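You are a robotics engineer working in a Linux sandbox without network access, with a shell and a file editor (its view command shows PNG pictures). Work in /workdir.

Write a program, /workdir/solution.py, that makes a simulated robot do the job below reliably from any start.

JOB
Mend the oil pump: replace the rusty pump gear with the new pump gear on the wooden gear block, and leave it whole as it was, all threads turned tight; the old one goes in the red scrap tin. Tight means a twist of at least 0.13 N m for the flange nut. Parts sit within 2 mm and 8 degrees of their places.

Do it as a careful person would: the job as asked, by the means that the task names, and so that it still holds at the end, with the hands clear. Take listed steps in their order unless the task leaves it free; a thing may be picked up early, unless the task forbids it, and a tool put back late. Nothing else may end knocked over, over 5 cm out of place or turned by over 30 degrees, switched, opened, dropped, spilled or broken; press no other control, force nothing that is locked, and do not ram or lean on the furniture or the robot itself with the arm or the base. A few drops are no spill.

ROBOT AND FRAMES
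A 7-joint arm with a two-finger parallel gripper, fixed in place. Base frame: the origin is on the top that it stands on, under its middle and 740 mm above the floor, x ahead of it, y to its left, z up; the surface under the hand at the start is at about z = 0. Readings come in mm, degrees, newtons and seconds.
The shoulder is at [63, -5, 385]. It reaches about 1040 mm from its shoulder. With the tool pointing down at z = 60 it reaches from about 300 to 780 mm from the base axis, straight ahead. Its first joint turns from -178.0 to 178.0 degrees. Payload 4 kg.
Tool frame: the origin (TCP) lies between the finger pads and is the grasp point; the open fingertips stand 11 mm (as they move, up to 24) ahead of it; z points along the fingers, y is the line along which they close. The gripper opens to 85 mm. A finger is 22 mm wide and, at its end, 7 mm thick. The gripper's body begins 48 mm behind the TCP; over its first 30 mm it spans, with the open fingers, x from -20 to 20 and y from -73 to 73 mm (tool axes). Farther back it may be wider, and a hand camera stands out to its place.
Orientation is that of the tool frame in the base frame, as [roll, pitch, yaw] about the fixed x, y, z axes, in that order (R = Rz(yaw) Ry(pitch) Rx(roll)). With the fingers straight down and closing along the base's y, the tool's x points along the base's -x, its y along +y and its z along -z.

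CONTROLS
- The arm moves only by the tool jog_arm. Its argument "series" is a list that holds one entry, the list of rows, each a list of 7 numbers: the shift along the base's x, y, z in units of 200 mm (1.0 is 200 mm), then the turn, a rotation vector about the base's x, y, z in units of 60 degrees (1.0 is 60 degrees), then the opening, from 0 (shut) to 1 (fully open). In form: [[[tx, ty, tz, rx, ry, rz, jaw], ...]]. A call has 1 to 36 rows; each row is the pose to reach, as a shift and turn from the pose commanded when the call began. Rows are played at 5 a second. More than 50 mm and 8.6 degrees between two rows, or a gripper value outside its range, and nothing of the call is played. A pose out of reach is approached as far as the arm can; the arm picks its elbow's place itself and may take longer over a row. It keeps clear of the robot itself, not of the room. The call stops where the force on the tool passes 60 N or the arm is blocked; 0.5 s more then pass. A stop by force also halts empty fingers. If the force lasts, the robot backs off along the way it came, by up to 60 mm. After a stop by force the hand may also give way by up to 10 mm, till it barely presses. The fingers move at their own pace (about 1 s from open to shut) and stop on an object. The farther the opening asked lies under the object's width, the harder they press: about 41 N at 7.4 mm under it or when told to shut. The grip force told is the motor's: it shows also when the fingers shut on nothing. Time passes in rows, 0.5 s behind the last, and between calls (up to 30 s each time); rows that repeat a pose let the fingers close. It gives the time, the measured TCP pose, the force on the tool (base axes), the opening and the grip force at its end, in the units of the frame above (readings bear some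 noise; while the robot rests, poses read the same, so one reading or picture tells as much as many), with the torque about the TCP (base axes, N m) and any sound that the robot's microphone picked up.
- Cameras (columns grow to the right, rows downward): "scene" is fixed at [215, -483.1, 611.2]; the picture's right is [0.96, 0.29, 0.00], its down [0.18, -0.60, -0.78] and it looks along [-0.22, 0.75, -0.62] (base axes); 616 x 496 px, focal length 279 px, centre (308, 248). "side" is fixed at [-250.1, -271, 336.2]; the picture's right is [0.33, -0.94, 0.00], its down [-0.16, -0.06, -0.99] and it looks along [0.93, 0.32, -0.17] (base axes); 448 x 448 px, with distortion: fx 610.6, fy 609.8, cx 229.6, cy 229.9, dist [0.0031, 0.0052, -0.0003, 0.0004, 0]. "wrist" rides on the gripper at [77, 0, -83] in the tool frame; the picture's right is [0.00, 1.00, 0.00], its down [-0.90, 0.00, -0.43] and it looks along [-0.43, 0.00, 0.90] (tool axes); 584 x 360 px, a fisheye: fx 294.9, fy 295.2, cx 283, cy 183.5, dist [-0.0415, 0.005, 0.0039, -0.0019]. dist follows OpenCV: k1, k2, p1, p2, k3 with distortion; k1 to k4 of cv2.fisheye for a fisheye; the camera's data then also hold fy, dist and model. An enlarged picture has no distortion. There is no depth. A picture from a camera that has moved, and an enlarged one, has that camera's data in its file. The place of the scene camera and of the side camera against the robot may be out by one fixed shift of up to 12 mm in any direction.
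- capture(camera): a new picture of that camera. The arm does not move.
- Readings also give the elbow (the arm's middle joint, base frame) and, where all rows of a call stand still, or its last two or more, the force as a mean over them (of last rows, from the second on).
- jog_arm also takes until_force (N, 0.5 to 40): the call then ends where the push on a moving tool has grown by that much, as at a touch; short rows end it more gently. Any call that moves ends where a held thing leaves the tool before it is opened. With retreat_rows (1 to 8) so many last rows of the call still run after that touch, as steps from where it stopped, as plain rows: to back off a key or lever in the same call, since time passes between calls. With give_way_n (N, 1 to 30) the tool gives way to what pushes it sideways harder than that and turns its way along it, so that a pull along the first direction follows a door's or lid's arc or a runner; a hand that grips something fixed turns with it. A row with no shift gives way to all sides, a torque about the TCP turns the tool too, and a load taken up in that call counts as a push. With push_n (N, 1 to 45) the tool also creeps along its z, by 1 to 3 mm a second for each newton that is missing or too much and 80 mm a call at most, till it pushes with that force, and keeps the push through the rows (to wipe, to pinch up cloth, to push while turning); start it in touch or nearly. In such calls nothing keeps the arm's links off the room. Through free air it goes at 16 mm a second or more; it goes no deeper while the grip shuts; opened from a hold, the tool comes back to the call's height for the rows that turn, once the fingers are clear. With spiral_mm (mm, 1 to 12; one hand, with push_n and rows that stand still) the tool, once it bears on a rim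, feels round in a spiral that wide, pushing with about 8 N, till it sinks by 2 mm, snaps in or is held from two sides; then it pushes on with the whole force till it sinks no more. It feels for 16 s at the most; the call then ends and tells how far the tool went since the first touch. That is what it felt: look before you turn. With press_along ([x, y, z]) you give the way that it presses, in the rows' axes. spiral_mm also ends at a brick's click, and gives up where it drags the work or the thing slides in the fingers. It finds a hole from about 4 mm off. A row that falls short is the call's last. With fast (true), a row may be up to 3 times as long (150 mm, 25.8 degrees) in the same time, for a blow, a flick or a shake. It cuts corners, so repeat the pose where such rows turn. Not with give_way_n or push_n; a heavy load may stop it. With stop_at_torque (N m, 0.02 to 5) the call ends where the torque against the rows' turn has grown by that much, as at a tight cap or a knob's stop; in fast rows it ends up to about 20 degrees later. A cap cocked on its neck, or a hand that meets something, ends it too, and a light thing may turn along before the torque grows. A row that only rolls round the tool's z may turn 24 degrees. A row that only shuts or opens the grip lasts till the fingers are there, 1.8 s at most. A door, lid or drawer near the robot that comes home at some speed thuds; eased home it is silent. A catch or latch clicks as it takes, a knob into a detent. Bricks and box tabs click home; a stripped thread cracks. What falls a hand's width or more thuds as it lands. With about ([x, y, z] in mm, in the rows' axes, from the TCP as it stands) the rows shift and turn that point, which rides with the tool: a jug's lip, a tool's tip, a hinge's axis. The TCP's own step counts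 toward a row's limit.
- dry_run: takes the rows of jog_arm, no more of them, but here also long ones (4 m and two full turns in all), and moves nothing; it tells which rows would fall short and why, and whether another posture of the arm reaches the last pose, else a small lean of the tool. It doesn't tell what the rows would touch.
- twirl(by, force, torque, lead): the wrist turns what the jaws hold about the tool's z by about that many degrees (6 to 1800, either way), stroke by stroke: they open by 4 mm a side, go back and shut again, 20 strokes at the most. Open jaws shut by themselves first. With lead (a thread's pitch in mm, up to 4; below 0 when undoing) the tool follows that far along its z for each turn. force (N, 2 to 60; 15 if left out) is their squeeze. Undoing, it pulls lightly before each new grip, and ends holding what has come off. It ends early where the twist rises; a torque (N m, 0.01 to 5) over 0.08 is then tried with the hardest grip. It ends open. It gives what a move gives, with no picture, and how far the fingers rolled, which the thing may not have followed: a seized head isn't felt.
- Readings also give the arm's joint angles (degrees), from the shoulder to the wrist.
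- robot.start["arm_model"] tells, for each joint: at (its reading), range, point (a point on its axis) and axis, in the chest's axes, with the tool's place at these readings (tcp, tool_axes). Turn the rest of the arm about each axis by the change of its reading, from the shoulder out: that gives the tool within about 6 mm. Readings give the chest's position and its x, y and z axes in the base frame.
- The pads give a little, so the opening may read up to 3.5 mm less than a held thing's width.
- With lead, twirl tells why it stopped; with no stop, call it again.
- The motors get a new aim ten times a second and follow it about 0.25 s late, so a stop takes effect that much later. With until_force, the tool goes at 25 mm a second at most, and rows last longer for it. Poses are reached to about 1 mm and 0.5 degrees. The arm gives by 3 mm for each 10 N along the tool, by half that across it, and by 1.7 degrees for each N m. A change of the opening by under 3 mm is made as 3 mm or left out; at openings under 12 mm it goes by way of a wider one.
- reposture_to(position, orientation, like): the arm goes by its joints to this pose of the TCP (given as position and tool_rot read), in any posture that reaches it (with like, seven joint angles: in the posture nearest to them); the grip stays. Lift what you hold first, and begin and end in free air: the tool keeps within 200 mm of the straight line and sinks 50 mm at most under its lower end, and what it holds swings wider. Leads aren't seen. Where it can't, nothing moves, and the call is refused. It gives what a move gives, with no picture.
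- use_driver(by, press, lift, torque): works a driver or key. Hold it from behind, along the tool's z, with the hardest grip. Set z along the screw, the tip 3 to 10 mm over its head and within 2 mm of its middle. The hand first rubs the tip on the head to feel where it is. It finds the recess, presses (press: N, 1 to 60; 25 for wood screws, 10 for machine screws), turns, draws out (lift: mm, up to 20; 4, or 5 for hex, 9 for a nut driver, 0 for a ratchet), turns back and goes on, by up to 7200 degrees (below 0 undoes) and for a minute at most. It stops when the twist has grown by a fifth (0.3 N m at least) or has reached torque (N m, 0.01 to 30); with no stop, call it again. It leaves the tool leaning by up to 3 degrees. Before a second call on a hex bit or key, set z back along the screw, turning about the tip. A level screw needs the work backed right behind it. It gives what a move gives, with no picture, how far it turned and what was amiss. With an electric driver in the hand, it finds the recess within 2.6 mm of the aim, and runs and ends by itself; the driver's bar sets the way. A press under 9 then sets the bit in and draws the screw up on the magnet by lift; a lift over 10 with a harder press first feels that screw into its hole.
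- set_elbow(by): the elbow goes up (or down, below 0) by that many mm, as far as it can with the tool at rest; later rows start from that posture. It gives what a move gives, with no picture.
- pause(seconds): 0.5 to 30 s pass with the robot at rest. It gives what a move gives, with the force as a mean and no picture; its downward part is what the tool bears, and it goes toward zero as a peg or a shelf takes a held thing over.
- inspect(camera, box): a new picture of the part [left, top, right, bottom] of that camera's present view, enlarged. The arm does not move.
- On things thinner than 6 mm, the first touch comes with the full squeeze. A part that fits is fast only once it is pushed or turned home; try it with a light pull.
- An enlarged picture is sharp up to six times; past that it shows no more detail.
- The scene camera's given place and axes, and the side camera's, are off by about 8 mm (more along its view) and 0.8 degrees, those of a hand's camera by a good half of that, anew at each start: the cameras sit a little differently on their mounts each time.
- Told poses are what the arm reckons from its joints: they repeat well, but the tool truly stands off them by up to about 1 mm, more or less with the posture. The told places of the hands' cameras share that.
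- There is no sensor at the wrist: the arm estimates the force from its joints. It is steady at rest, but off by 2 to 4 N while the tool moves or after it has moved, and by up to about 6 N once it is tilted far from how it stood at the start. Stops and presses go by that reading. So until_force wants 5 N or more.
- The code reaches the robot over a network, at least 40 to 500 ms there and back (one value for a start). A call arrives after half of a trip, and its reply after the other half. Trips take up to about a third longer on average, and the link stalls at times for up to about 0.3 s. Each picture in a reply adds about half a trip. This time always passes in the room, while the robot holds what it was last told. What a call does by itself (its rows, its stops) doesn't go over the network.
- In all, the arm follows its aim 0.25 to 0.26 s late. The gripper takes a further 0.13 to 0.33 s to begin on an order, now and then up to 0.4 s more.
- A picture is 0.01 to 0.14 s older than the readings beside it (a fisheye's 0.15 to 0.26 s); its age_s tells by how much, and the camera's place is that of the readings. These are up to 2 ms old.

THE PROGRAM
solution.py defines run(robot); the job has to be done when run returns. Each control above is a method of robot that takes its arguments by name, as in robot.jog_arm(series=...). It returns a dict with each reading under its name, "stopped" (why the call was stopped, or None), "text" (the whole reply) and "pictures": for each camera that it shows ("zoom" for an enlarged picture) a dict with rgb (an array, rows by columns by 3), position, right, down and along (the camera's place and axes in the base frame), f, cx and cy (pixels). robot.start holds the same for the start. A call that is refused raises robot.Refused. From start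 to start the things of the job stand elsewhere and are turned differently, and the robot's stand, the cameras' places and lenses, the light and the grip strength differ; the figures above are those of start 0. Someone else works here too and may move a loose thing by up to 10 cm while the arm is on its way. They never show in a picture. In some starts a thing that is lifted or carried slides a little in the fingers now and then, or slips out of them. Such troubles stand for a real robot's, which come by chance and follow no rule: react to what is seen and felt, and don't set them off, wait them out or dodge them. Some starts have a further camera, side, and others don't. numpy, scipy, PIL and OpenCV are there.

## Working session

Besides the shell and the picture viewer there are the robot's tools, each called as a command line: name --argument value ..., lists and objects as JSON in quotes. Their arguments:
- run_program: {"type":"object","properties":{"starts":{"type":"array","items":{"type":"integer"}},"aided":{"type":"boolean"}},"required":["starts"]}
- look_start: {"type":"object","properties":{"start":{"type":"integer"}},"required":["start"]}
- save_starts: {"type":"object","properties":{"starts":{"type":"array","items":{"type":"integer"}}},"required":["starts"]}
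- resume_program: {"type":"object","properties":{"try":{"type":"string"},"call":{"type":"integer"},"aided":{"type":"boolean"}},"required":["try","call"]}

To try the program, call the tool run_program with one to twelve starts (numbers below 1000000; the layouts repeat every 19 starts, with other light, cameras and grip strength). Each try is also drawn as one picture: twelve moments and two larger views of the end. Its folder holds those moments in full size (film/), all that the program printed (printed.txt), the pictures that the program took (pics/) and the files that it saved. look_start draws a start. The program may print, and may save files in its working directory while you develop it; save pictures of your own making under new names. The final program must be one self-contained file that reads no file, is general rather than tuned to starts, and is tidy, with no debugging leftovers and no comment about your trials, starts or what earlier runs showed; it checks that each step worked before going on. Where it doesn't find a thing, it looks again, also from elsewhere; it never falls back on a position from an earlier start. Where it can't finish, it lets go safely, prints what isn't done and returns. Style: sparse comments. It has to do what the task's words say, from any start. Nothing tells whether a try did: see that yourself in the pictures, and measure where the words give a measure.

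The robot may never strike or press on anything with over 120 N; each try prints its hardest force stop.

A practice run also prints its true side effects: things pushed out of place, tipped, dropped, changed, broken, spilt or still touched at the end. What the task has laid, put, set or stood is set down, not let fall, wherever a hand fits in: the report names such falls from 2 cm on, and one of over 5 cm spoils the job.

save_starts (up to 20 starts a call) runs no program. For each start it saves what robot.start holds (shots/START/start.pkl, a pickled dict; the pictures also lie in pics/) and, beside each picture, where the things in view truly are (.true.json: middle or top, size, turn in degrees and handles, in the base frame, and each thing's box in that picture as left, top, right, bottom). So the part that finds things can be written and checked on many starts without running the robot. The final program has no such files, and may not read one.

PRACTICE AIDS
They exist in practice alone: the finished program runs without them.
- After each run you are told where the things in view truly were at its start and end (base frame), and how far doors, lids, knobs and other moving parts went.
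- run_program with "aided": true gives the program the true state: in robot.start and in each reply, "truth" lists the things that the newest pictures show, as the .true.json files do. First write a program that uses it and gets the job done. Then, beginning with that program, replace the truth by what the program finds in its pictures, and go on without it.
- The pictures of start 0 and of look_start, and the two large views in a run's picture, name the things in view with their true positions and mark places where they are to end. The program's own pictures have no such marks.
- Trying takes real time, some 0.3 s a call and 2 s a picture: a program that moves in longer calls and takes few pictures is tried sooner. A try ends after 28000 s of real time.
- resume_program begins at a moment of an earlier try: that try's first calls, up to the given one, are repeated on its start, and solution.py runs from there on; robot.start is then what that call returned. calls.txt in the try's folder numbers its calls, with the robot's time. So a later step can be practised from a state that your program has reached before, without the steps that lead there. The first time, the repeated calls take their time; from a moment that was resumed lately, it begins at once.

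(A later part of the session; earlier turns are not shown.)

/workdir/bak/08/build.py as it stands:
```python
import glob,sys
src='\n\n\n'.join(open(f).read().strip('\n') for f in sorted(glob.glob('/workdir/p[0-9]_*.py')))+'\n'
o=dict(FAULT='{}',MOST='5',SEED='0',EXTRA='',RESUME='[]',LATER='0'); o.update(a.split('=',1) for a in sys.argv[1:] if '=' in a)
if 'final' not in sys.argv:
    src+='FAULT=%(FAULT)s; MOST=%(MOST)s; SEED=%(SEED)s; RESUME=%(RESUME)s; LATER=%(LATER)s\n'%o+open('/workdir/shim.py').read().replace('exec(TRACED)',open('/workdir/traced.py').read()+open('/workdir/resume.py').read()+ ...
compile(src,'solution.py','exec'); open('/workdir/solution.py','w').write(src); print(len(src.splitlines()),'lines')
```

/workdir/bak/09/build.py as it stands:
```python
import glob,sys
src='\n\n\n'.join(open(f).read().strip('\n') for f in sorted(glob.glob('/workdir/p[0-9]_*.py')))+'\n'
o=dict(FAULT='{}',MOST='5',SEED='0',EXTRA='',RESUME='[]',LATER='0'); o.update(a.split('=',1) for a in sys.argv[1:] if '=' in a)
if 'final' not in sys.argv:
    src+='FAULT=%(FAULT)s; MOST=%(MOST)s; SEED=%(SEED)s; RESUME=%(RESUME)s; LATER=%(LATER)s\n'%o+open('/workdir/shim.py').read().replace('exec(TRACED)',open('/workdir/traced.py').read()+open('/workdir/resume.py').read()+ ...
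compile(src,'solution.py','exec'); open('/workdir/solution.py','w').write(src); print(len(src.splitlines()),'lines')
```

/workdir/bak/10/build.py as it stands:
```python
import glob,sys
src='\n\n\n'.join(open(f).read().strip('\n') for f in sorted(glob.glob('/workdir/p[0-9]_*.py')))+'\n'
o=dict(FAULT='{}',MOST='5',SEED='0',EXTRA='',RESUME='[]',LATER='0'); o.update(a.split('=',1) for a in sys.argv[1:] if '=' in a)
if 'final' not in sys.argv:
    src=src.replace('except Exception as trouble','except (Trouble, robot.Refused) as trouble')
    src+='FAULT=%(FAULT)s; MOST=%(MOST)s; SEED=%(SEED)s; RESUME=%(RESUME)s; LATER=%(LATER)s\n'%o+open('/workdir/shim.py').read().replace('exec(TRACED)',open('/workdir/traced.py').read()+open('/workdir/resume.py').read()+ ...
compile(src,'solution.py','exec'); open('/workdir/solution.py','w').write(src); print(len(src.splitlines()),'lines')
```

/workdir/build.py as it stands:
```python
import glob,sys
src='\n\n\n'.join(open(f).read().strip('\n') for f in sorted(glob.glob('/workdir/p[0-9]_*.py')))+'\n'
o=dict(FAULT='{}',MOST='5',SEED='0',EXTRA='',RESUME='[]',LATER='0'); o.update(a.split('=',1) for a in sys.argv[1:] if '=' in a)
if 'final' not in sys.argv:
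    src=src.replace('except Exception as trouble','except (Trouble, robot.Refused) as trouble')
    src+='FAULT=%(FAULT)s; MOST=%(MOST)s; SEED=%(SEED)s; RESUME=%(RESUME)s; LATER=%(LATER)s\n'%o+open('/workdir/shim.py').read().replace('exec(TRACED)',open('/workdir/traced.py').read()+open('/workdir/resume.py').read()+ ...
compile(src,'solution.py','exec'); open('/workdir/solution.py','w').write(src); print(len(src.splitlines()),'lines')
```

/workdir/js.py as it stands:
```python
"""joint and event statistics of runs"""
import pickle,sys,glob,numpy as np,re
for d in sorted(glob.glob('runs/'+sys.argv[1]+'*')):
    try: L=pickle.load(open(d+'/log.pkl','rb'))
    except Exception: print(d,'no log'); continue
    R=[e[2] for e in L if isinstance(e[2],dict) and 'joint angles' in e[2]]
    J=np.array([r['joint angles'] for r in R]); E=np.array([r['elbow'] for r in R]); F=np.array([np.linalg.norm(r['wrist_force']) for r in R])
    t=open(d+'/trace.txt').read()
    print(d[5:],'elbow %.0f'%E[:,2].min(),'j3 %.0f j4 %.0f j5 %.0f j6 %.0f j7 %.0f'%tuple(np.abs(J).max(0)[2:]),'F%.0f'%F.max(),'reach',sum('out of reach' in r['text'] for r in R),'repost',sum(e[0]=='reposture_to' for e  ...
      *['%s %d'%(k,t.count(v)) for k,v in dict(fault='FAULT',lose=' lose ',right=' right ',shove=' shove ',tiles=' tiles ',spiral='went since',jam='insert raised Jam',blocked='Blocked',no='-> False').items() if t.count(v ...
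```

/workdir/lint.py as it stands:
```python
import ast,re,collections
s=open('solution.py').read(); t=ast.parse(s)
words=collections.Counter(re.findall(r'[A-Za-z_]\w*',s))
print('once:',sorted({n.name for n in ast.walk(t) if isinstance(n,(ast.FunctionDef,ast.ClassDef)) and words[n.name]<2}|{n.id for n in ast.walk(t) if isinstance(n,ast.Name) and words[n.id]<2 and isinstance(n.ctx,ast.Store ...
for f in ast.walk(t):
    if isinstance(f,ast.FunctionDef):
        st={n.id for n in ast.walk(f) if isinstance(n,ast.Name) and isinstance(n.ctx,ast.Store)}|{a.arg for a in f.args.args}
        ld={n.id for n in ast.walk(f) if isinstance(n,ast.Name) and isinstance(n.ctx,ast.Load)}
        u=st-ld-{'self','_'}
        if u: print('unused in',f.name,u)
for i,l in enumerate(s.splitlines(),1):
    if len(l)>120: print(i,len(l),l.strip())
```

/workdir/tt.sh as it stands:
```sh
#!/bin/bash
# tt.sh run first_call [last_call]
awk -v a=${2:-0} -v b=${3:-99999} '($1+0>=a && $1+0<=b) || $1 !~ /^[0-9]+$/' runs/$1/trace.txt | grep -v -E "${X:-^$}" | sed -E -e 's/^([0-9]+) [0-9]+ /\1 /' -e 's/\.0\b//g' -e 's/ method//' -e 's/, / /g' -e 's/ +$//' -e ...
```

run_program --starts '[88,89,90,91,92,93,94,95]' --aided true

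```text
start 88: the program ran to its end; ended at 965 s after 389 calls; force stops 0; side effects: op gear on the floor; picture: runs/045_start88/film.png
truly, at the start (base frame, mm): pump gear middle [493.0, 116.0, 28.0], turned 111.0 degrees; brass wear plate middle [320.0, 240.0, 55.0], turned 0.0 degrees; pump cover middle [320.0, 240.0, 69.0], turned 0.0 degrees; flange nut middle [264.0, 240.0, 82.0], turned 0.0 degrees; flange nut middle [376.0, 240.0, 82.0], turned 0.0 degrees; scrap top [473.0, 371.0, 4.0], turned -2.0 degrees; oil pump leaflet middle [244.0, 552.0, 133.0], turned 0.0 degrees; red scrap tin middle [473.0, 371.0, 18.0], turned -2.0 degrees; ribbed wooden rest middle [110.0, 275.0, 8.0], turned 0.0 degrees; wooden gear block middle [490.0, 210.0, 13.0], turned 0.0 degrees; black lock washer middle [610.0, 275.0, 19.0], turned 143.0 degrees
truly, at the end (base frame, mm): pump gear middle [302.0, 240.0, 42.0], turned 0.0 degrees; pump gear middle [414.0, -57.0, -720.0], turned -4.0 degrees; brass wear plate middle [320.0, 380.0, 3.0], turned 90.0 degrees; pump cover middle [350.0, 57.0, 11.0], turned -1.0 degrees; flange nut middle [251.0, 350.0, 6.0], turned -179.0 degrees; flange nut middle [399.0, 94.0, 6.0], turned 110.0 degrees; rusty pump gear middle [472.0, 372.0, 32.0], turned 17.0 degrees; scrap top [473.0, 371.0, 4.0], turned -2.0 degrees; ribbed wooden rest middle [110.0, 275.0, 8.0], turned 0.0 degrees; oil pump leaflet middle [244.0, 552.0, 133.0], turned 0.0 degrees; wooden gear block middle [490.0, 210.0, 13.0], turned 0.0 degrees; red scrap tin middle [473.0, 371.0, 18.0], turned -2.0 degrees
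The rusty gear slipped from the fingers.
The new gear slipped from the fingers.
The new gear slipped from the fingers.
Stopped: the new gear was not found. Not done: fitting the new gear, fitting the wear plate, fitting the cover, tightening the first nut, tightening the second nut.

start 89: the program ran to its end; ended at 1037 s after 408 calls; force stops 0; side effects: none; picture: runs/045_start89/film.png
truly, at the start (base frame, mm): pump gear middle [133.0, 506.0, 28.0], turned 117.0 degrees; brass wear plate middle [240.0, 630.0, 55.0], turned -90.0 degrees; pump cover middle [240.0, 630.0, 69.0], turned -90.0 degrees; flange nut middle [240.0, 686.0, 82.0], turned -90.0 degrees; flange nut middle [240.0, 574.0, 82.0], turned -90.0 degrees; scrap top [373.0, 466.0, 4.0], turned -97.0 degrees; mainshaft leaflet middle [539.0, 50.0, 133.0], turned -90.0 degrees; mainshaft nut middle [360.0, 170.0, 16.0], turned -90.0 degrees; red-ringed gear middle [360.0, 255.0, 22.0], turned -68.0 degrees; grooved shift sleeve middle [275.0, 170.0, 21.0], turned -35.0 degrees; needle bearing middle [275.0, 255.0, 22.0], turned -79.0 degrees; left gear board middle [275.0, 255.0, 9.0], turned -90.0 degrees; black lock washer middle [275.0, 340.0, 19.0], turned 53.0 degrees; brass synchro ring middle [190.0, 170.0, 20.0], turned -57.0 degrees; yellow-ringed gear middle [190.0, 255.0, 18.0], turned 9.0 degrees; green-ringed gear middle [360.0, -70.0, 17.0], turned 31.0 degrees
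truly, at the end (base frame, mm): pump gear middle [240.0, 612.0, 42.0], turned 144.0 degrees; brass wear plate middle [240.0, 630.0, 55.0], turned -90.0 degrees; pump cover middle [240.0, 630.0, 69.0], turned -90.0 degrees; flange nut middle [240.0, 686.0, 82.0], turned 63.0 degrees; flange nut middle [240.0, 574.0, 82.0], turned 61.0 degrees; rusty pump gear middle [375.0, 467.0, 32.0], turned -90.0 degrees; scrap top [373.0, 466.0, 4.0], turned -97.0 degrees; wooden gear block middle [210.0, 460.0, 13.0], turned -90.0 degrees; red scrap tin middle [373.0, 466.0, 18.0], turned -97.0 degrees; black lock washer middle [275.0, 340.0, 19.0], turned 53.0 degrees; distance sleeve middle [190.0, 340.0, 15.0], turned 20.0 degrees; oil pump leaflet middle [557.0, 554.0, 133.0], turned -91.0 degrees; ribbed wooden rest middle [275.0, 840.0, 8.0], turned -90.0 degrees; needle bearing middle [275.0, 255.0, 22.0], turned -79.0 degrees; yellow-ringed gear middle [190.0, 255.0, 18.0], turned 9.0 degrees; left gear board middle [275.0, 255.0, 9.0], turned -90.0 degrees
The wear plate slipped from the fingers.
The wear plate slipped from the fingers.
The pump cover slipped from the fingers.
The pump is mended.

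start 90: the program ran to its end; ended at 1255 s after 598 calls; force stops 0; side effects: none; picture: runs/045_start90/film.png
truly, at the start (base frame, mm): pump gear middle [635.0, -333.0, 28.0], turned 73.0 degrees; brass wear plate middle [630.0, -240.0, 55.0], turned 180.0 degrees; pump cover middle [630.0, -240.0, 69.0], turned -180.0 degrees; flange nut middle [686.0, -240.0, 82.0], turned -180.0 degrees; flange nut middle [574.0, -240.0, 82.0], turned -180.0 degrees; scrap top [480.0, -357.0, 4.0], turned -179.0 degrees; red scrap tin middle [480.0, -357.0, 18.0], turned -179.0 degrees; wooden gear block middle [460.0, -210.0, 13.0], turned 180.0 degrees; oil pump leaflet middle [572.0, -544.0, 133.0], turned -178.0 degrees; black lock washer middle [340.0, -275.0, 19.0], turned -37.0 degrees; distance sleeve middle [340.0, -190.0, 15.0], turned -70.0 degrees; needle bearing middle [255.0, -275.0, 22.0], turned -169.0 degrees; red-ringed gear middle [255.0, -360.0, 22.0], turned -158.0 degrees; left gear board middle [255.0, -275.0, 9.0], turned 180.0 degrees; yellow-ringed gear middle [255.0, -190.0, 18.0], turned -81.0 degrees; ribbed wooden rest middle [840.0, -275.0, 8.0], turned 180.0 degrees
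truly, at the end (base frame, mm): pump gear middle [612.0, -240.0, 42.0], turned 162.0 degrees; brass wear plate middle [630.0, -240.0, 55.0], turned 180.0 degrees; pump cover middle [630.0, -240.0, 69.0], turned 180.0 degrees; flange nut middle [686.0, -240.0, 82.0], turned -91.0 degrees; flange nut middle [574.0, -240.0, 82.0], turned -4.0 degrees; rusty pump gear middle [480.0, -357.0, 32.0], turned -179.0 degrees; scrap top [480.0, -358.0, 4.0], turned -179.0 degrees; wooden gear block middle [460.0, -210.0, 13.0], turned 180.0 degrees; red scrap tin middle [480.0, -358.0, 18.0], turned -179.0 degrees; black lock washer middle [340.0, -275.0, 19.0], turned -37.0 degrees; distance sleeve middle [340.0, -190.0, 15.0], turned -70.0 degrees; oil pump leaflet middle [572.0, -544.0, 133.0], turned -178.0 degrees; ribbed wooden rest middle [840.0, -275.0, 8.0], turned 180.0 degrees; needle bearing middle [255.0, -275.0, 22.0], turned -169.0 degrees; yellow-ringed gear middle [255.0, -190.0, 18.0], turned -81.0 degrees; left gear board middle [255.0, -275.0, 9.0], turned 180.0 degrees
The wear plate slipped from the fingers.
The new gear slipped from the fingers.
The pump cover slipped from the fingers.
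The pump cover slipped from the fingers.
The pump cover slipped from the fingers.
The pump is mended.

start 91: the program ran to its end; ended at 1033 s after 437 calls; force stops 0; side effects: none; picture: runs/045_start91/film.png
truly, at the start (base frame, mm): pump gear middle [122.0, 363.0, 22.0], turned -128.0 degrees; brass wear plate middle [240.0, 530.0, 55.0], turned -90.0 degrees; pump cover middle [240.0, 530.0, 69.0], turned -90.0 degrees; flange nut middle [240.0, 586.0, 82.0], turned -90.0 degrees; flange nut middle [240.0, 474.0, 82.0], turned -90.0 degrees; scrap top [322.0, 364.0, 4.0], turned -84.0 degrees; wooden gear block middle [216.0, 375.0, 13.0], turned -97.0 degrees; red scrap tin middle [322.0, 364.0, 18.0], turned -84.0 degrees; black lock washer middle [275.0, 240.0, 19.0], turned 53.0 degrees; distance sleeve middle [190.0, 240.0, 15.0], turned 20.0 degrees; needle bearing middle [275.0, 155.0, 22.0], turned -79.0 degrees; yellow-ringed gear middle [190.0, 155.0, 18.0], turned 9.0 degrees; left gear board middle [275.0, 155.0, 9.0], turned -90.0 degrees; red-ringed gear middle [360.0, 155.0, 22.0], turned -68.0 degrees
truly, at the end (base frame, mm): pump gear middle [240.0, 512.0, 42.0], turned 143.0 degrees; brass wear plate middle [240.0, 530.0, 55.0], turned -90.0 degrees; pump cover middle [240.0, 530.0, 69.0], turned -90.0 degrees; flange nut middle [240.0, 586.0, 82.0], turned 59.0 degrees; flange nut middle [240.0, 474.0, 82.0], turned 59.0 degrees; rusty pump gear middle [323.0, 364.0, 32.0], turned -89.0 degrees; scrap top [322.0, 364.0, 4.0], turned -84.0 degrees; wooden gear block middle [216.0, 375.0, 13.0], turned -97.0 degrees; red scrap tin middle [322.0, 364.0, 18.0], turned -84.0 degrees; black lock washer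 middle [275.0, 240.0, 19.0], turned 53.0 degrees; distance sleeve middle [190.0, 240.0, 15.0], turned 20.0 degrees; ribbed wooden rest middle [275.0, 740.0, 8.0], turned -90.0 degrees; oil pump leaflet middle [549.0, 609.0, 133.0], turned -96.0 degrees; needle bearing middle [275.0, 155.0, 22.0], turned -79.0 degrees; yellow-ringed gear middle [190.0, 155.0, 18.0], turned 9.0 degrees; left gear board middle [275.0, 155.0, 9.0], turned -90.0 degrees
The flange nut slipped from the fingers.
The flange nut slipped from the fingers.
The new gear slipped from the fingers.
The wear plate slipped from the fingers.
The wear plate slipped from the fingers.
The pump is mended.

start 92: the program ran to its end; ended at 950 s after 464 calls; force stops 0; side effects: none; picture: runs/045_start92/film.png
truly, at the start (base frame, mm): pump gear middle [512.0, 380.0, 28.0], turned -155.0 degrees; brass wear plate middle [615.0, 276.0, 55.0], turned -135.0 degrees; pump cover middle [615.0, 276.0, 69.0], turned -135.0 degrees; flange nut middle [655.0, 315.0, 82.0], turned -135.0 degrees; flange nut middle [576.0, 236.0, 82.0], turned -135.0 degrees; scrap top [596.0, 83.0, 4.0], turned -171.0 degrees; wooden gear block middle [474.0, 177.0, 13.0], turned -135.0 degrees; distance sleeve middle [375.0, 106.0, 15.0], turned -25.0 degrees; black lock washer middle [435.0, 46.0, 19.0], turned 8.0 degrees; yellow-ringed gear middle [315.0, 46.0, 18.0], turned -36.0 degrees
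truly, at the end (base frame, mm): pump gear middle [603.0, 263.0, 42.0], turned 63.0 degrees; brass wear plate middle [615.0, 276.0, 55.0], turned -135.0 degrees; pump cover middle [616.0, 276.0, 69.0], turned -135.0 degrees; flange nut middle [655.0, 315.0, 82.0], turned 34.0 degrees; flange nut middle [576.0, 236.0, 82.0], turned 17.0 degrees; rusty pump gear middle [599.0, 84.0, 32.0], turned -139.0 degrees; scrap top [596.0, 83.0, 4.0], turned -171.0 degrees; wooden gear block middle [474.0, 177.0, 13.0], turned -135.0 degrees; red scrap tin middle [596.0, 83.0, 18.0], turned -171.0 degrees; black lock washer middle [435.0, 46.0, 19.0], turned 8.0 degrees; distance sleeve middle [375.0, 106.0, 15.0], turned -25.0 degrees; ribbed wooden rest middle [788.0, 400.0, 8.0], turned -135.0 degrees; oil pump leaflet middle [903.0, 100.0, 133.0], turned -134.0 degrees; needle bearing middle [375.0, -14.0, 22.0], turned -124.0 degrees; yellow-ringed gear middle [315.0, 46.0, 18.0], turned -36.0 degrees; left gear board middle [375.0, -14.0, 9.0], turned -135.0 degrees
The flange nut slipped from the fingers.
The flange nut slipped from the fingers.
The rusty gear slipped from the fingers.
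The new gear slipped from the fingers.
The new gear slipped from the fingers.
The pump is mended.

start 93: the program ran to its end; ended at 934 s after 447 calls; force stops 0; side effects: none; picture: runs/045_start93/film.png
truly, at the start (base frame, mm): pump gear middle [372.0, 85.0, 28.0], turned 130.0 degrees; brass wear plate middle [270.0, 240.0, 55.0], turned 0.0 degrees; pump cover middle [270.0, 240.0, 69.0], turned 0.0 degrees; flange nut middle [214.0, 240.0, 82.0], turned 0.0 degrees; flange nut middle [326.0, 240.0, 82.0], turned 0.0 degrees; scrap top [414.0, 343.0, 4.0], turned -13.0 degrees; oil pump leaflet middle [280.0, 542.0, 133.0], turned -4.0 degrees; red scrap tin middle [414.0, 343.0, 18.0], turned -13.0 degrees; wooden gear block middle [440.0, 210.0, 13.0], turned 0.0 degrees; black lock washer middle [560.0, 275.0, 19.0], turned 143.0 degrees; distance sleeve middle [560.0, 190.0, 15.0], turned 110.0 degrees; red-ringed gear middle [645.0, 360.0, 22.0], turned 22.0 degrees; needle bearing middle [645.0, 275.0, 22.0], turned 11.0 degrees; ribbed wooden rest middle [60.0, 275.0, 8.0], turned 0.0 degrees; left gear board middle [645.0, 275.0, 9.0], turned 0.0 degrees
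truly, at the end (base frame, mm): pump gear middle [288.0, 240.0, 42.0], turned 127.0 degrees; brass wear plate middle [269.0, 240.0, 55.0], turned 0.0 degrees; pump cover middle [269.0, 240.0, 69.0], turned 0.0 degrees; flange nut middle [214.0, 240.0, 82.0], turned 150.0 degrees; flange nut middle [326.0, 240.0, 82.0], turned 156.0 degrees; rusty pump gear middle [414.0, 342.0, 32.0], turned 16.0 degrees; scrap top [414.0, 343.0, 4.0], turned -13.0 degrees; ribbed wooden rest middle [60.0, 275.0, 8.0], turned 0.0 degrees; red scrap tin middle [414.0, 343.0, 18.0], turned -13.0 degrees; wooden gear block middle [440.0, 210.0, 13.0], turned 0.0 degrees; oil pump leaflet middle [280.0, 542.0, 133.0], turned -4.0 degrees; black lock washer middle [560.0, 275.0, 19.0], turned 143.0 degrees; distance sleeve middle [560.0, 190.0, 15.0], turned 110.0 degrees
The wear plate slipped from the fingers.
The wear plate slipped from the fingers.
The pump is mended.

start 94: the program ran to its end; ended at 898 s after 443 calls; force stops 0; side effects: none; picture: runs/045_start94/film.png
truly, at the start (base frame, mm): pump gear middle [297.0, 55.0, 28.0], turned 137.0 degrees; brass wear plate middle [270.0, 190.0, 55.0], turned 0.0 degrees; pump cover middle [270.0, 190.0, 69.0], turned 0.0 degrees; flange nut middle [214.0, 190.0, 82.0], turned 0.0 degrees; flange nut middle [326.0, 190.0, 82.0], turned 0.0 degrees; scrap top [435.0, 290.0, 4.0], turned 0.0 degrees; oil pump leaflet middle [238.0, 458.0, 133.0], turned 1.0 degrees; red scrap tin middle [435.0, 290.0, 18.0], turned 0.0 degrees; ribbed wooden rest middle [60.0, 225.0, 8.0], turned 0.0 degrees; wooden gear block middle [440.0, 160.0, 13.0], turned 0.0 degrees; black lock washer middle [560.0,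 225.0, 19.0], turned 143.0 degrees
truly, at the end (base frame, mm): pump gear middle [288.0, 190.0, 42.0], turned 127.0 degrees; brass wear plate middle [270.0, 190.0, 55.0], turned 0.0 degrees; pump cover middle [270.0, 190.0, 69.0], turned 0.0 degrees; flange nut middle [214.0, 190.0, 82.0], turned 143.0 degrees; flange nut middle [326.0, 190.0, 82.0], turned 149.0 degrees; rusty pump gear middle [435.0, 291.0, 32.0], turned 16.0 degrees; scrap top [435.0, 290.0, 4.0], turned 0.0 degrees; oil pump leaflet middle [238.0, 458.0, 133.0], turned 1.0 degrees; ribbed wooden rest middle [60.0, 225.0, 8.0], turned 0.0 degrees; wooden gear block middle [440.0, 160.0, 13.0], turned 0.0 degrees; red scrap tin middle [435.0, 290.0, 18.0], turned 0.0 degrees; black lock washer middle [560.0, 225.0, 19.0], turned 143.0 degrees; distance sleeve middle [560.0, 140.0, 15.0], turned 110.0 degrees
The flange nut slipped from the fingers.
The flange nut slipped from the fingers.
The pump cover slipped from the fingers.
The flange nut slipped from the fingers.
The pump is mended.

start 95: the program ran to its end; ended at 1497 s after 607 calls; force stops 0; side effects: none; picture: runs/045_start95/film.png
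truly, at the start (base frame, mm): pump gear middle [325.0, 103.0, 28.0], turned 9.0 degrees; brass wear plate middle [474.0, 134.0, 55.0], turned -135.0 degrees; pump cover middle [474.0, 134.0, 69.0], turned -135.0 degrees; flange nut middle [513.0, 174.0, 82.0], turned -135.0 degrees; flange nut middle [434.0, 95.0, 82.0], turned -135.0 degrees; scrap top [512.0, 3.0, 4.0], turned -141.0 degrees; ribbed wooden rest middle [647.0, 258.0, 8.0], turned -135.0 degrees
truly, at the end (base frame, mm): pump gear middle [461.0, 121.0, 42.0], turned 27.0 degrees; brass wear plate middle [473.0, 134.0, 55.0], turned -135.0 degrees; pump cover middle [474.0, 134.0, 69.0], turned -135.0 degrees; flange nut middle [513.0, 174.0, 82.0], turned 15.0 degrees; flange nut middle [434.0, 95.0, 82.0], turned 134.0 degrees; rusty pump gear middle [511.0, 1.0, 32.0], turned -134.0 degrees; scrap top [512.0, 3.0, 4.0], turned -141.0 degrees; wooden gear block middle [334.0, 32.0, 13.0], turned -133.0 degrees; red scrap tin middle [512.0, 3.0, 18.0], turned -141.0 degrees; black lock washer middle [293.0, -96.0, 19.0], turned 8.0 degrees; distance sleeve middle [233.0, -35.0, 15.0], turned -25.0 degrees; oil pump leaflet middle [617.0, -171.0, 133.0], turned -136.0 degrees; ribbed wooden rest middle [653.0, 255.0, 8.0], turned -132.0 degrees; needle bearing middle [233.0, -156.0, 22.0], turned -124.0 degrees; yellow-ringed gear middle [173.0, -95.0, 18.0], turned -36.0 degrees; left gear board middle [233.0, -156.0, 9.0], turned -135.0 degrees
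The flange nut slipped from the fingers.
The new gear slipped from the fingers.
The new gear slipped from the fingers.
The new gear slipped from the fingers.
The pump is mended.
```

```bash
cd /workdir; ./tt.sh 045_start88 200 300 | grep -v -E "confirm|check_hold|straighten|raised|guesses" | cut -c1-170 | tail -32; echo; ./tt.sh 045_start95 0 | grep -E "FAULT|left the|examine|right |drag|Jammed|None" | cut -c1-150; python js.py 045
```

```text
206  see_tin True P(473.2 373.2 0 y176 l0)
209  ! touch  [473.2 373.2 70.1] w12.9
211  set_down P(473.2 373.2 32 y17.9 l0) -> True
211 transfer new gear
211  hunt new gear [493.7 116.5 27.3]
215  examine P(493.7 116.5 27.3 y2.4 l1) True P(493.1 116.1 28 y2.8 l0) true(493 116 28 y111 l0) 0.45
216  choose_grip T(493.1 116.1 65.3 y21 l0) True w13 o28
221  insert P(338.2 240.2 42 y-18.4 l0) 44 2
222  FAULT row 13 of 17 T(338.2 240.2 164 y-0 l0)
222  lose new gear
224  hunt new gear [337.9 240.7 73]
228  examine P(337.9 240.7 73 y-18.3 l0) False P(337.9 240.7 73 y-18.3 l0) true(302 240 42 y0 l0) true(338 147 22 y-13 l127) 0.21
243  tiles [337.9 240.7 73] 220.00
247  examine P(338.1 146.9 19.1 y-50.6 l51) True P(338.3 147.9 21.7 y10.6 l53) true(338 147 22 y-13 l127) 0.42
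248  choose_grip T(337.2 144 36.7 y70 l15) False w40 o55
253  right new gear
257  ! touch  [561.4 73.6 39.3] w43.7
259  set_down P(570.2 70.2 28 y59 l0) 60 -> True
259  hunt new gear [570.2 70.2 28]
263  examine P(570.2 70.2 28 y59 l0) True P(570.3 71 28 y22.3 l0)  0.45
264  choose_grip T(570.3 71 65.3 y4 l0) True w13 o28
269  insert P(338.2 240.2 42 y17.6 l0) 44 2
270  FAULT row 15 of 20 T(366.1 231.9 164 y0 l0)
270  lose new gear
271  ! None thud thud [338.1 239.4 163.5] w85.1
272  ! None thud thud [338.4 240 199.4] w85.1
272  hunt new gear [338 240.1 73]
276  examine P(338 240.1 73 y17.6 l0) False P(338 240.1 73 y17.6 l0) true(302 240 42 y0 l0) true(414 -57 -720 y-4 l90) 0.21
291  tiles [338 240.1 73] 220.00
295  examine P(469.1 222 33 y65.1 l79) False P(338 240.1 73 y17.6 l0) true(414 -57 -720 y-4 l90) 0.22
299  examine P(304.8 348.6 10.8 y-132.1 l69) False P(338 240.1 73 y17.6 l0) true(414 -57 -720 y-4 l90) 0.17

140  FAULT row 2 of 9 T(421.7 29.2 127 y75 l0)
148  examine P(410.6 -1 0 y44.9 l0) False P(410.6 -1 0 y44.9 l0) true(354 89 9 y11 l95) true(483 305 6 y46 l0) 0.16
167  examine P(513.2 -194.5 49 y-164.6 l94) False P(410.6 -1 0 y44.9 l0) true(354 89 9 y11 l95) true(483 305 6 y46 l0) 0.26
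171  examine P(354 83 10.1 y-135.4 l92) True P(354.1 83.1 9.3 y-140.7 l95) true(354 89 9 y11 l95) 0.59
177  right flange nut
187  examine P(413.6 234.3 11.6 y-17 l101) True P(413.1 232.5 11.2 y7.5 l99) true(407 231 9 y110 l99) 0.57
193  right flange nut
203  examine P(433.6 254.3 5.2 y-115.4 l30) True P(433.5 253.4 0 y4.4 l0) true(434 253 6 y125 l0) 0.64
258  examine P(326 102.3 29.1 y9.3 l1) True P(324.2 102.3 28 y6.5 l0) true(324 103 28 y6 l0) 0.48
265  FAULT row 3 of 15 T(324.4 102.7 114.7 y25 l0)
271  examine P(324.9 102.8 28 y6.9 l0) False P(324.9 102.8 28 y6.9 l0) true(297 73 20 y-42 l90) 0.14
290  examine P(297.1 72.4 18.4 y141.1 l91) True P(297.3 73.7 19.7 y139.7 l90) true(297 73 20 y-42 l90) 0.49
296  right new gear
308  examine P(593.6 94.3 20.1 y107.1 l90) True P(594.6 94.7 20.2 y105.8 l90) true(594 95 20 y-74 l90) 0.51
314  right new gear
324  examine P(463.6 384.3 28 y84.1 l0) True P(464.2 384.8 28 y82.5 l0) true(464 385 28 y-134 l0) 0.50
331  FAULT row 12 of 17 T(475.9 181.3 158 y59 l0)
337  examine P(470.5 150.4 73 y96.9 l0) False P(470.5 150.4 73 y96.9 l0) true(486 147 42 y-135 l0) true(462 236 22 y-131 l53) 0.23
341  examine P(460.9 121.6 57 y27.1 l0) False P(470.5 150.4 73 y96.9 l0) true(486 147 42 y-135 l0) true(462 236 22 y-131 l53) 0.21
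360  examine P(461.3 235.7 21.7 y-11.8 l54) True P(461.7 236 21.8 y-11 l53) true(462 236 22 y-131 l53) 0.52
366  right new gear
368  FAULT row 11 of 22 T(487.2 291.4 117.2 y-8 l16)
368  right raised Slipped()
374  examine P(484.4 313.4 29.7 y22.7 l28) False P(484.4 313.4 29.7 y22.7 l28) true(520 271 22 y-146 l126) 0.08
393  examine P(342.8 53.9 33.4 y-113.1 l38) False P(484.4 313.4 29.7 y22.7 l28) true(520 271 22 y-146 l126) 0.23
397  examine P(348.7 66 17.7 y-10.3 l40) False P(484.4 313.4 29.7 y22.7 l28) true(520 271 22 y-146 l126) 0.19
416  examine P(519.2 269.3 25.1 y174 l52) True P(519.5 270.4 21.2 y177.9 l54) true(520 271 22 y-146 l126) 0.44
428  examine P(520 270.5 21.2 y177.7 l54) True P(522.8 272.6 22 y-159.1 l53) true(522 273 22 y-119 l127) 0.43
434  right new gear
444  examine P(493.6 384.3 28 y107.5 l0) True P(484.9 372.1 19.6 y141.1 l90) true(485 372 20 y141 l90) 0.50
450  right new gear
460  examine P(493.6 384.3 28 y84.2 l0) True P(493.1 384.1 28 y83.4 l0)  0.49
490 examine P(473.6 134.3 54.5 y45 l0) True P(473.3 133.9 54.2 y45.2 l1) true(473 134 55 y-135 l0) 0.79
506 examine P(473.6 134.3 57 y45 l0) True P(473.9 133.8 57 y44.8 l0) true(474 134 69 y-135 l0) 0.79
045_start88 elbow 473 j3 54 j4 143 j5 74 j6 71 j7 116 F6 reach 0 repost 0 fault 3 lose 3 right 1 tiles 8
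045_start89 elbow 471 j3 62 j4 108 j5 64 j6 91 j7 139 F6 reach 0 repost 0 fault 3 lose 3 tiles 4
045_start90 elbow 434 j3 67 j4 132 j5 79 j6 94 j7 136 F7 reach 0 repost 0 fault 4 lose 5 right 8 tiles 6
045_start91 elbow 409 j3 69 j4 134 j5 71 j6 78 j7 110 F5 reach 0 repost 0 fault 4 lose 5 right 3 tiles 3
045_start92 elbow 442 j3 66 j4 138 j5 68 j6 100 j7 132 F8 reach 0 repost 0 fault 4 lose 5 right 1 tiles 4
045_start93 elbow 605 j3 67 j4 144 j5 80 j6 66 j7 123 F8 reach 0 repost 0 lose 2 tiles 6
045_start94 elbow 562 j3 76 j4 145 j5 65 j6 62 j7 119 F7 reach 0 repost 0 fault 4 lose 4 right 1 tiles 4
045_start95 elbow 479 j3 48 j4 142 j5 51 j6 91 j7 140 F5 reach 0 repost 0 fault 4 lose 4 right 8 tiles 7
```

```bash
cd /workdir && python build.py final && python lint.py; wc -l solution.py; grep -n -i -E "FAULT|truth|open\(|trace|imwrite|\.save" solution.py | head -20; head -40 solution.py
```

```text
1810 lines
once: ['__matmul__', 'run']
1810 solution.py
1031:            score, guess = max(guesses, key=lambda item: item[0], default=(0, None))
1234:        score, pose = max([*guesses, *self.block_guesses(gear)], key=lambda item: item[0], default=(0, None))
"""Mend the oil pump: take it apart, swap the rusty gear for the new one, and rebuild it."""
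import itertools
from collections import namedtuple
from contextlib import suppress
from functools import cached_property, lru_cache

import cv2
import numpy as np
from scipy import ndimage
from scipy.spatial.transform import Rotation

UP = np.array([0.0, 0.0, 1.0])
EYE = np.eye(3)
OPEN = 85.0


class Trouble(Exception):
    """The job cannot go on."""


# ---------------------------------------------------------------- geometry

def wrap(angle, period=360):
    return (angle + period / 2) % period - period / 2


def unit(angle):
    return np.array([np.cos(np.radians(angle)), np.sin(np.radians(angle)), 0.0])


def heading(v):
    return float(np.degrees(np.arctan2(v[1], v[0])))


def flat(p, z=0.0):
    return np.array([p[0], p[1], z], float)


def norm(v):
    return np.linalg.norm(v, axis=-1)
```

run_program --starts '[139,140,141,142,143,144,145,146]' --aided false

```text
start 139: the program ran to its end; ended at 756 s after 331 calls; force stops 0; side effects: none; picture: runs/046_start139/film.png
truly, at the start (base frame, mm): pump gear middle [442.0, 231.0, 28.0], turned 141.0 degrees; brass wear plate middle [545.0, 205.0, 55.0], turned -135.0 degrees; pump cover middle [545.0, 205.0, 69.0], turned -135.0 degrees; flange nut middle [584.0, 245.0, 82.0], turned -135.0 degrees; flange nut middle [505.0, 165.0, 82.0], turned -135.0 degrees; scrap top [522.0, -11.0, 4.0], turned -140.0 degrees; red-ringed gear middle [364.0, -145.0, 22.0], turned -113.0 degrees; red scrap tin middle [522.0, -11.0, 18.0], turned -140.0 degrees; black lock washer middle [364.0, -25.0, 19.0], turned 8.0 degrees; mainshaft nut middle [304.0, -205.0, 16.0], turned -135.0 degrees; needle bearing middle [304.0, -85.0, 22.0], turned -124.0 degrees; mainshaft leaflet middle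 [345.0, -416.0, 133.0], turned -135.0 degrees; left gear board middle [304.0, -85.0, 9.0], turned -135.0 degrees; grooved shift sleeve middle [244.0, -145.0, 21.0], turned -80.0 degrees; oil pump leaflet middle [800.0, 20.0, 133.0], turned -133.0 degrees; distance sleeve middle [304.0, 35.0, 15.0], turned -25.0 degrees
truly, at the end (base frame, mm): pump gear middle [532.0, 192.0, 42.0], turned 170.0 degrees; brass wear plate middle [544.0, 204.0, 55.0], turned -135.0 degrees; pump cover middle [544.0, 204.0, 69.0], turned -135.0 degrees; flange nut middle [584.0, 245.0, 82.0], turned 12.0 degrees; flange nut middle [505.0, 165.0, 82.0], turned 12.0 degrees; rusty pump gear middle [522.0, -13.0, 32.0], turned -141.0 degrees; scrap top [522.0, -11.0, 4.0], turned -140.0 degrees; wooden gear block middle [403.0, 106.0, 13.0], turned -135.0 degrees; red scrap tin middle [522.0, -11.0, 18.0], turned -140.0 degrees; black lock washer middle [364.0, -25.0, 19.0], turned 8.0 degrees; distance sleeve middle [304.0, 35.0, 15.0], turned -25.0 degrees; ribbed wooden rest middle [718.0, 329.0, 8.0], turned -135.0 degrees; oil pump leaflet middle [800.0, 20.0, 133.0], turned -133.0 degrees; needle bearing middle [304.0, -85.0, 22.0], turned -124.0 degrees; yellow-ringed gear middle [244.0, -25.0, 18.0], turned -36.0 degrees; left gear board middle [304.0, -85.0, 9.0], turned -135.0 degrees
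The pump is mended.

start 140: the program ran to its end; ended at 831 s after 360 calls; force stops 0; side effects: none; picture: runs/046_start140/film.png
truly, at the start (base frame, mm): pump gear middle [149.0, 574.0, 28.0], turned 116.0 degrees; brass wear plate middle [240.0, 630.0, 55.0], turned -90.0 degrees; pump cover middle [240.0, 630.0, 69.0], turned -90.0 degrees; flange nut middle [240.0, 686.0, 82.0], turned -90.0 degrees; flange nut middle [240.0, 574.0, 82.0], turned -90.0 degrees; scrap top [332.0, 469.0, 4.0], turned -78.0 degrees
truly, at the end (base frame, mm): pump gear middle [240.0, 612.0, 42.0], turned 143.0 degrees; brass wear plate middle [240.0, 630.0, 55.0], turned -90.0 degrees; pump cover middle [240.0, 631.0, 69.0], turned -90.0 degrees; flange nut middle [240.0, 686.0, 82.0], turned 66.0 degrees; flange nut middle [240.0, 574.0, 82.0], turned 60.0 degrees; rusty pump gear middle [333.0, 469.0, 32.0], turned -86.0 degrees; scrap top [332.0, 469.0, 4.0], turned -78.0 degrees; wooden gear block middle [210.0, 460.0, 13.0], turned -90.0 degrees; red scrap tin middle [332.0, 469.0, 18.0], turned -78.0 degrees; black lock washer middle [275.0, 340.0, 19.0], turned 53.0 degrees; distance sleeve middle [190.0, 340.0, 15.0], turned 20.0 degrees; oil pump leaflet middle [526.0, 713.0, 133.0], turned -84.0 degrees; ribbed wooden rest middle [275.0, 840.0, 8.0], turned -90.0 degrees; needle bearing middle [275.0, 255.0, 22.0], turned -79.0 degrees; yellow-ringed gear middle [190.0, 255.0, 18.0], turned 9.0 degrees; left gear board middle [275.0, 255.0, 9.0], turned -90.0 degrees
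The pump is mended.

start 141: the program ran to its end; ended at 808 s after 331 calls; force stops 0; side effects: none; picture: runs/046_start141/film.png
truly, at the start (base frame, mm): pump gear middle [333.0, 155.0, 28.0], turned -108.0 degrees; brass wear plate middle [320.0, 240.0, 55.0], turned 0.0 degrees; pump cover middle [320.0, 240.0, 69.0], turned 0.0 degrees; flange nut middle [264.0, 240.0, 82.0], turned 0.0 degrees; flange nut middle [376.0, 240.0, 82.0], turned 0.0 degrees; scrap top [464.0, 357.0, 4.0], turned -8.0 degrees; oil pump leaflet middle [269.0, 535.0, 133.0], turned 2.0 degrees; ribbed wooden rest middle [110.0, 275.0, 8.0], turned 0.0 degrees
truly, at the end (base frame, mm): pump gear middle [338.0, 240.0, 42.0], turned -125.0 degrees; brass wear plate middle [319.0, 240.0, 55.0], turned 0.0 degrees; pump cover middle [320.0, 240.0, 69.0], turned 0.0 degrees; flange nut middle [264.0, 240.0, 82.0], turned 149.0 degrees; flange nut middle [376.0, 240.0, 82.0], turned 151.0 degrees; rusty pump gear middle [464.0, 359.0, 32.0], turned 19.0 degrees; scrap top [464.0, 357.0, 4.0], turned -8.0 degrees; ribbed wooden rest middle [110.0, 275.0, 8.0], turned 0.0 degrees; wooden gear block middle [490.0, 210.0, 13.0], turned 0.0 degrees; red scrap tin middle [464.0, 357.0, 18.0], turned -8.0 degrees; oil pump leaflet middle [269.0, 535.0, 133.0], turned 2.0 degrees; black lock washer middle [610.0, 275.0, 19.0], turned 143.0 degrees; distance sleeve middle [610.0, 190.0, 15.0], turned 110.0 degrees
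The pump is mended.

start 142: the program ran to its end; ended at 871 s after 334 calls; force stops 0; side effects: none; picture: runs/046_start142/film.png
truly, at the start (base frame, mm): pump gear middle [537.0, -96.0, 28.0], turned -92.0 degrees; brass wear plate middle [630.0, -240.0, 55.0], turned 180.0 degrees; pump cover middle [630.0, -240.0, 69.0], turned -180.0 degrees; flange nut middle [686.0, -240.0, 82.0], turned -180.0 degrees; flange nut middle [574.0, -240.0, 82.0], turned -180.0 degrees; scrap top [464.0, -340.0, 4.0], turned -178.0 degrees; wooden gear block middle [460.0, -210.0, 13.0], turned -180.0 degrees; distance sleeve middle [340.0, -190.0, 15.0], turned -70.0 degrees; yellow-ringed gear middle [255.0, -190.0, 18.0], turned -81.0 degrees
truly, at the end (base frame, mm): pump gear middle [612.0, -240.0, 42.0], turned -55.0 degrees; brass wear plate middle [630.0, -241.0, 55.0], turned -180.0 degrees; pump cover middle [630.0, -240.0, 69.0], turned 180.0 degrees; flange nut middle [686.0, -240.0, 82.0], turned -28.0 degrees; flange nut middle [574.0, -240.0, 82.0], turned -27.0 degrees; rusty pump gear middle [464.0, -340.0, 32.0], turned -179.0 degrees; scrap top [464.0, -340.0, 4.0], turned -178.0 degrees; wooden gear block middle [460.0, -210.0, 13.0], turned -180.0 degrees; red scrap tin middle [464.0, -340.0, 18.0], turned -178.0 degrees; black lock washer middle [340.0, -275.0, 19.0], turned -37.0 degrees; distance sleeve middle [340.0, -190.0, 15.0], turned -70.0 degrees; ribbed wooden rest middle [840.0, -275.0, 8.0], turned -180.0 degrees; oil pump leaflet middle [733.0, -524.0, 133.0], turned 179.0 degrees; needle bearing middle [255.0, -275.0, 22.0], turned -169.0 degrees; yellow-ringed gear middle [255.0, -190.0, 18.0],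 turned -81.0 degrees; left gear board middle [255.0, -275.0, 9.0], turned -180.0 degrees
The pump is mended.

start 143: the program ran to its end; ended at 803 s after 338 calls; force stops 0; side effects: none; picture: runs/046_start143/film.png
truly, at the start (base frame, mm): pump gear middle [189.0, 318.0, 28.0], turned 25.0 degrees; brass wear plate middle [92.0, 361.0, 55.0], turned 45.0 degrees; pump cover middle [92.0, 361.0, 69.0], turned 45.0 degrees; flange nut middle [52.0, 321.0, 82.0], turned 45.0 degrees; flange nut middle [131.0, 400.0, 82.0], turned 45.0 degrees; scrap top [124.0, 549.0, 4.0], turned 36.0 degrees; oil pump leaflet middle [-74.0, 622.0, 133.0], turned 51.0 degrees; ribbed wooden rest middle [-81.0, 237.0, 8.0], turned 45.0 degrees
truly, at the end (base frame, mm): pump gear middle [105.0, 374.0, 42.0], turned 28.0 degrees; brass wear plate middle [92.0, 361.0, 55.0], turned 45.0 degrees; pump cover middle [92.0, 361.0, 69.0], turned 45.0 degrees; flange nut middle [52.0, 321.0, 82.0], turned -170.0 degrees; flange nut middle [131.0, 400.0, 82.0], turned -168.0 degrees; rusty pump gear middle [122.0, 549.0, 32.0], turned 63.0 degrees; scrap top [124.0, 549.0, 4.0], turned 36.0 degrees; ribbed wooden rest middle [-81.0, 237.0, 8.0], turned 45.0 degrees; wooden gear block middle [233.0, 460.0, 13.0], turned 45.0 degrees; red scrap tin middle [124.0, 549.0, 18.0], turned 36.0 degrees; oil pump leaflet middle [-74.0, 622.0, 133.0], turned 51.0 degrees; black lock washer middle [272.0, 590.0, 19.0], turned -172.0 degrees; distance sleeve middle [332.0, 530.0, 15.0], turned 155.0 degrees
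The pump is mended.

start 144: the program ran to its end; ended at 1087 s after 548 calls; force stops 0; side effects: none; picture: runs/046_start144/film.png
truly, at the start (base frame, mm): pump gear middle [407.0, 74.0, 28.0], turned -60.0 degrees; brass wear plate middle [270.0, 190.0, 55.0], turned 0.0 degrees; pump cover middle [270.0, 190.0, 69.0], turned 0.0 degrees; flange nut middle [214.0, 190.0, 82.0], turned 0.0 degrees; flange nut middle [326.0, 190.0, 82.0], turned 0.0 degrees; scrap top [435.0, 290.0, 4.0], turned 0.0 degrees; wooden gear block middle [440.0, 160.0, 13.0], turned 0.0 degrees; red scrap tin middle [435.0, 290.0, 18.0], turned 0.0 degrees; black lock washer middle [560.0, 225.0, 19.0], turned 143.0 degrees; distance sleeve middle [560.0, 140.0, 15.0], turned 110.0 degrees; needle bearing middle [645.0, 225.0, 22.0], turned 11.0 degrees; yellow-ringed gear middle [645.0, 140.0, 18.0], turned 99.0 degrees; left gear board middle [645.0, 225.0, 9.0], turned 0.0 degrees; oil pump leaflet middle [371.0, 490.0, 133.0], turned -7.0 degrees; red-ringed gear middle [645.0, 310.0, 22.0], turned 22.0 degrees; grooved shift sleeve middle [730.0, 225.0, 21.0], turned 55.0 degrees
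truly, at the end (base frame, mm): pump gear middle [288.0, 190.0, 42.0], turned -54.0 degrees; brass wear plate middle [270.0, 190.0, 55.0], turned 0.0 degrees; pump cover middle [270.0, 190.0, 69.0], turned 0.0 degrees; flange nut middle [214.0, 190.0, 82.0], turned 9.0 degrees; flange nut middle [326.0, 190.0, 82.0], turned 159.0 degrees; rusty pump gear middle [436.0, 290.0, 32.0], turned 16.0 degrees; scrap top [435.0, 290.0, 4.0], turned 0.0 degrees; ribbed wooden rest middle [60.0, 225.0, 8.0], turned 0.0 degrees; wooden gear block middle [440.0, 160.0, 13.0], turned 0.0 degrees; red scrap tin middle [435.0, 290.0, 18.0], turned 0.0 degrees; oil pump leaflet middle [371.0, 490.0, 133.0], turned -7.0 degrees; black lock washer middle [560.0, 225.0, 19.0], turned 143.0 degrees; distance sleeve middle [560.0, 140.0, 15.0], turned 110.0 degrees
The flange nut slipped from the fingers.
The flange nut slipped from the fingers.
The pump is mended.

start 145: the program ran to its end; ended at 838 s after 353 calls; force stops 0; side effects: none; picture: runs/046_start145/film.png
truly, at the start (base frame, mm): pump gear middle [493.0, 116.0, 28.0], turned 111.0 degrees; brass wear plate middle [320.0, 240.0, 55.0], turned 0.0 degrees; pump cover middle [320.0, 240.0, 69.0], turned 0.0 degrees; flange nut middle [264.0, 240.0, 82.0], turned 0.0 degrees; flange nut middle [376.0, 240.0, 82.0], turned 0.0 degrees; scrap top [473.0, 371.0, 4.0], turned -2.0 degrees; wooden gear block middle [490.0, 210.0, 13.0], turned 0.0 degrees; distance sleeve middle [610.0, 190.0, 15.0], turned 110.0 degrees; black lock washer middle [610.0, 275.0, 19.0], turned 143.0 degrees; red scrap tin middle [473.0, 371.0, 18.0], turned -2.0 degrees; yellow-ringed gear middle [695.0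, 190.0, 18.0], turned 99.0 degrees
truly, at the end (base frame, mm): pump gear middle [338.0, 240.0, 42.0], turned 91.0 degrees; brass wear plate middle [321.0, 240.0, 55.0], turned 0.0 degrees; pump cover middle [320.0, 239.0, 69.0], turned 0.0 degrees; flange nut middle [264.0, 240.0, 82.0], turned 151.0 degrees; flange nut middle [376.0, 240.0, 82.0], turned 149.0 degrees; rusty pump gear middle [473.0, 372.0, 32.0], turned 20.0 degrees; scrap top [473.0, 371.0, 4.0], turned -2.0 degrees; ribbed wooden rest middle [110.0, 275.0, 8.0], turned 0.0 degrees; wooden gear block middle [490.0, 210.0, 13.0], turned 0.0 degrees; red scrap tin middle [473.0, 371.0, 18.0], turned -2.0 degrees; oil pump leaflet middle [245.0, 552.0, 133.0], turned 0.0 degrees; black lock washer middle [610.0, 275.0, 19.0], turned 143.0 degrees; distance sleeve middle [610.0, 190.0, 15.0], turned 110.0 degrees
The pump is mended.

start 146: the program ran to its end; ended at 793 s after 334 calls; force stops 0; side effects: none; picture: runs/046_start146/film.png
truly, at the start (base frame, mm): pump gear middle [133.0, 506.0, 28.0], turned 117.0 degrees; brass wear plate middle [240.0, 630.0, 55.0], turned -90.0 degrees; pump cover middle [240.0, 630.0, 69.0], turned -90.0 degrees; flange nut middle [240.0, 686.0, 82.0], turned -90.0 degrees; flange nut middle [240.0, 574.0, 82.0], turned -90.0 degrees; scrap top [373.0, 466.0, 4.0], turned -97.0 degrees; wooden gear block middle [210.0, 460.0, 13.0], turned -90.0 degrees; black lock washer middle [275.0, 340.0, 19.0], turned 53.0 degrees; distance sleeve middle [190.0, 340.0, 15.0], turned 20.0 degrees; red scrap tin middle [373.0, 466.0, 18.0], turned -97.0 degrees; needle bearing middle [275.0, 255.0, 22.0], turned -79.0 degrees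; yellow-ringed gear middle [190.0, 255.0, 18.0], turned 9.0 degrees; left gear board middle [275.0, 255.0, 9.0], turned -90.0 degrees; red-ringed gear middle [360.0, 255.0, 22.0], turned -68.0 degrees; oil pump leaflet middle [557.0, 554.0, 133.0], turned -91.0 degrees; grooved shift sleeve middle [275.0, 170.0, 21.0], turned -35.0 degrees
truly, at the end (base frame, mm): pump gear middle [239.0, 612.0, 42.0], turned 144.0 degrees; brass wear plate middle [240.0, 630.0, 55.0], turned -90.0 degrees; pump cover middle [240.0, 630.0, 69.0], turned -90.0 degrees; flange nut middle [240.0, 686.0, 82.0], turned 65.0 degrees; flange nut middle [240.0, 574.0, 82.0], turned 65.0 degrees; rusty pump gear middle [373.0, 466.0, 32.0], turned -90.0 degrees; scrap top [373.0, 466.0, 4.0], turned -97.0 degrees; wooden gear block middle [210.0, 460.0, 13.0], turned -90.0 degrees; red scrap tin middle [373.0, 466.0, 18.0], turned -97.0 degrees; black lock washer middle [275.0, 340.0, 19.0], turned 53.0 degrees; distance sleeve middle [190.0, 340.0, 15.0], turned 20.0 degrees; oil pump leaflet middle [557.0, 554.0, 133.0], turned -91.0 degrees; ribbed wooden rest middle [275.0, 840.0, 8.0], turned -90.0 degrees; needle bearing middle [275.0, 255.0, 22.0], turned -79.0 degrees; yellow-ringed gear middle [190.0, 255.0, 18.0], turned 9.0 degrees; left gear board middle [275.0, 255.0, 9.0], turned -90.0 degrees
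The pump is mended.
```

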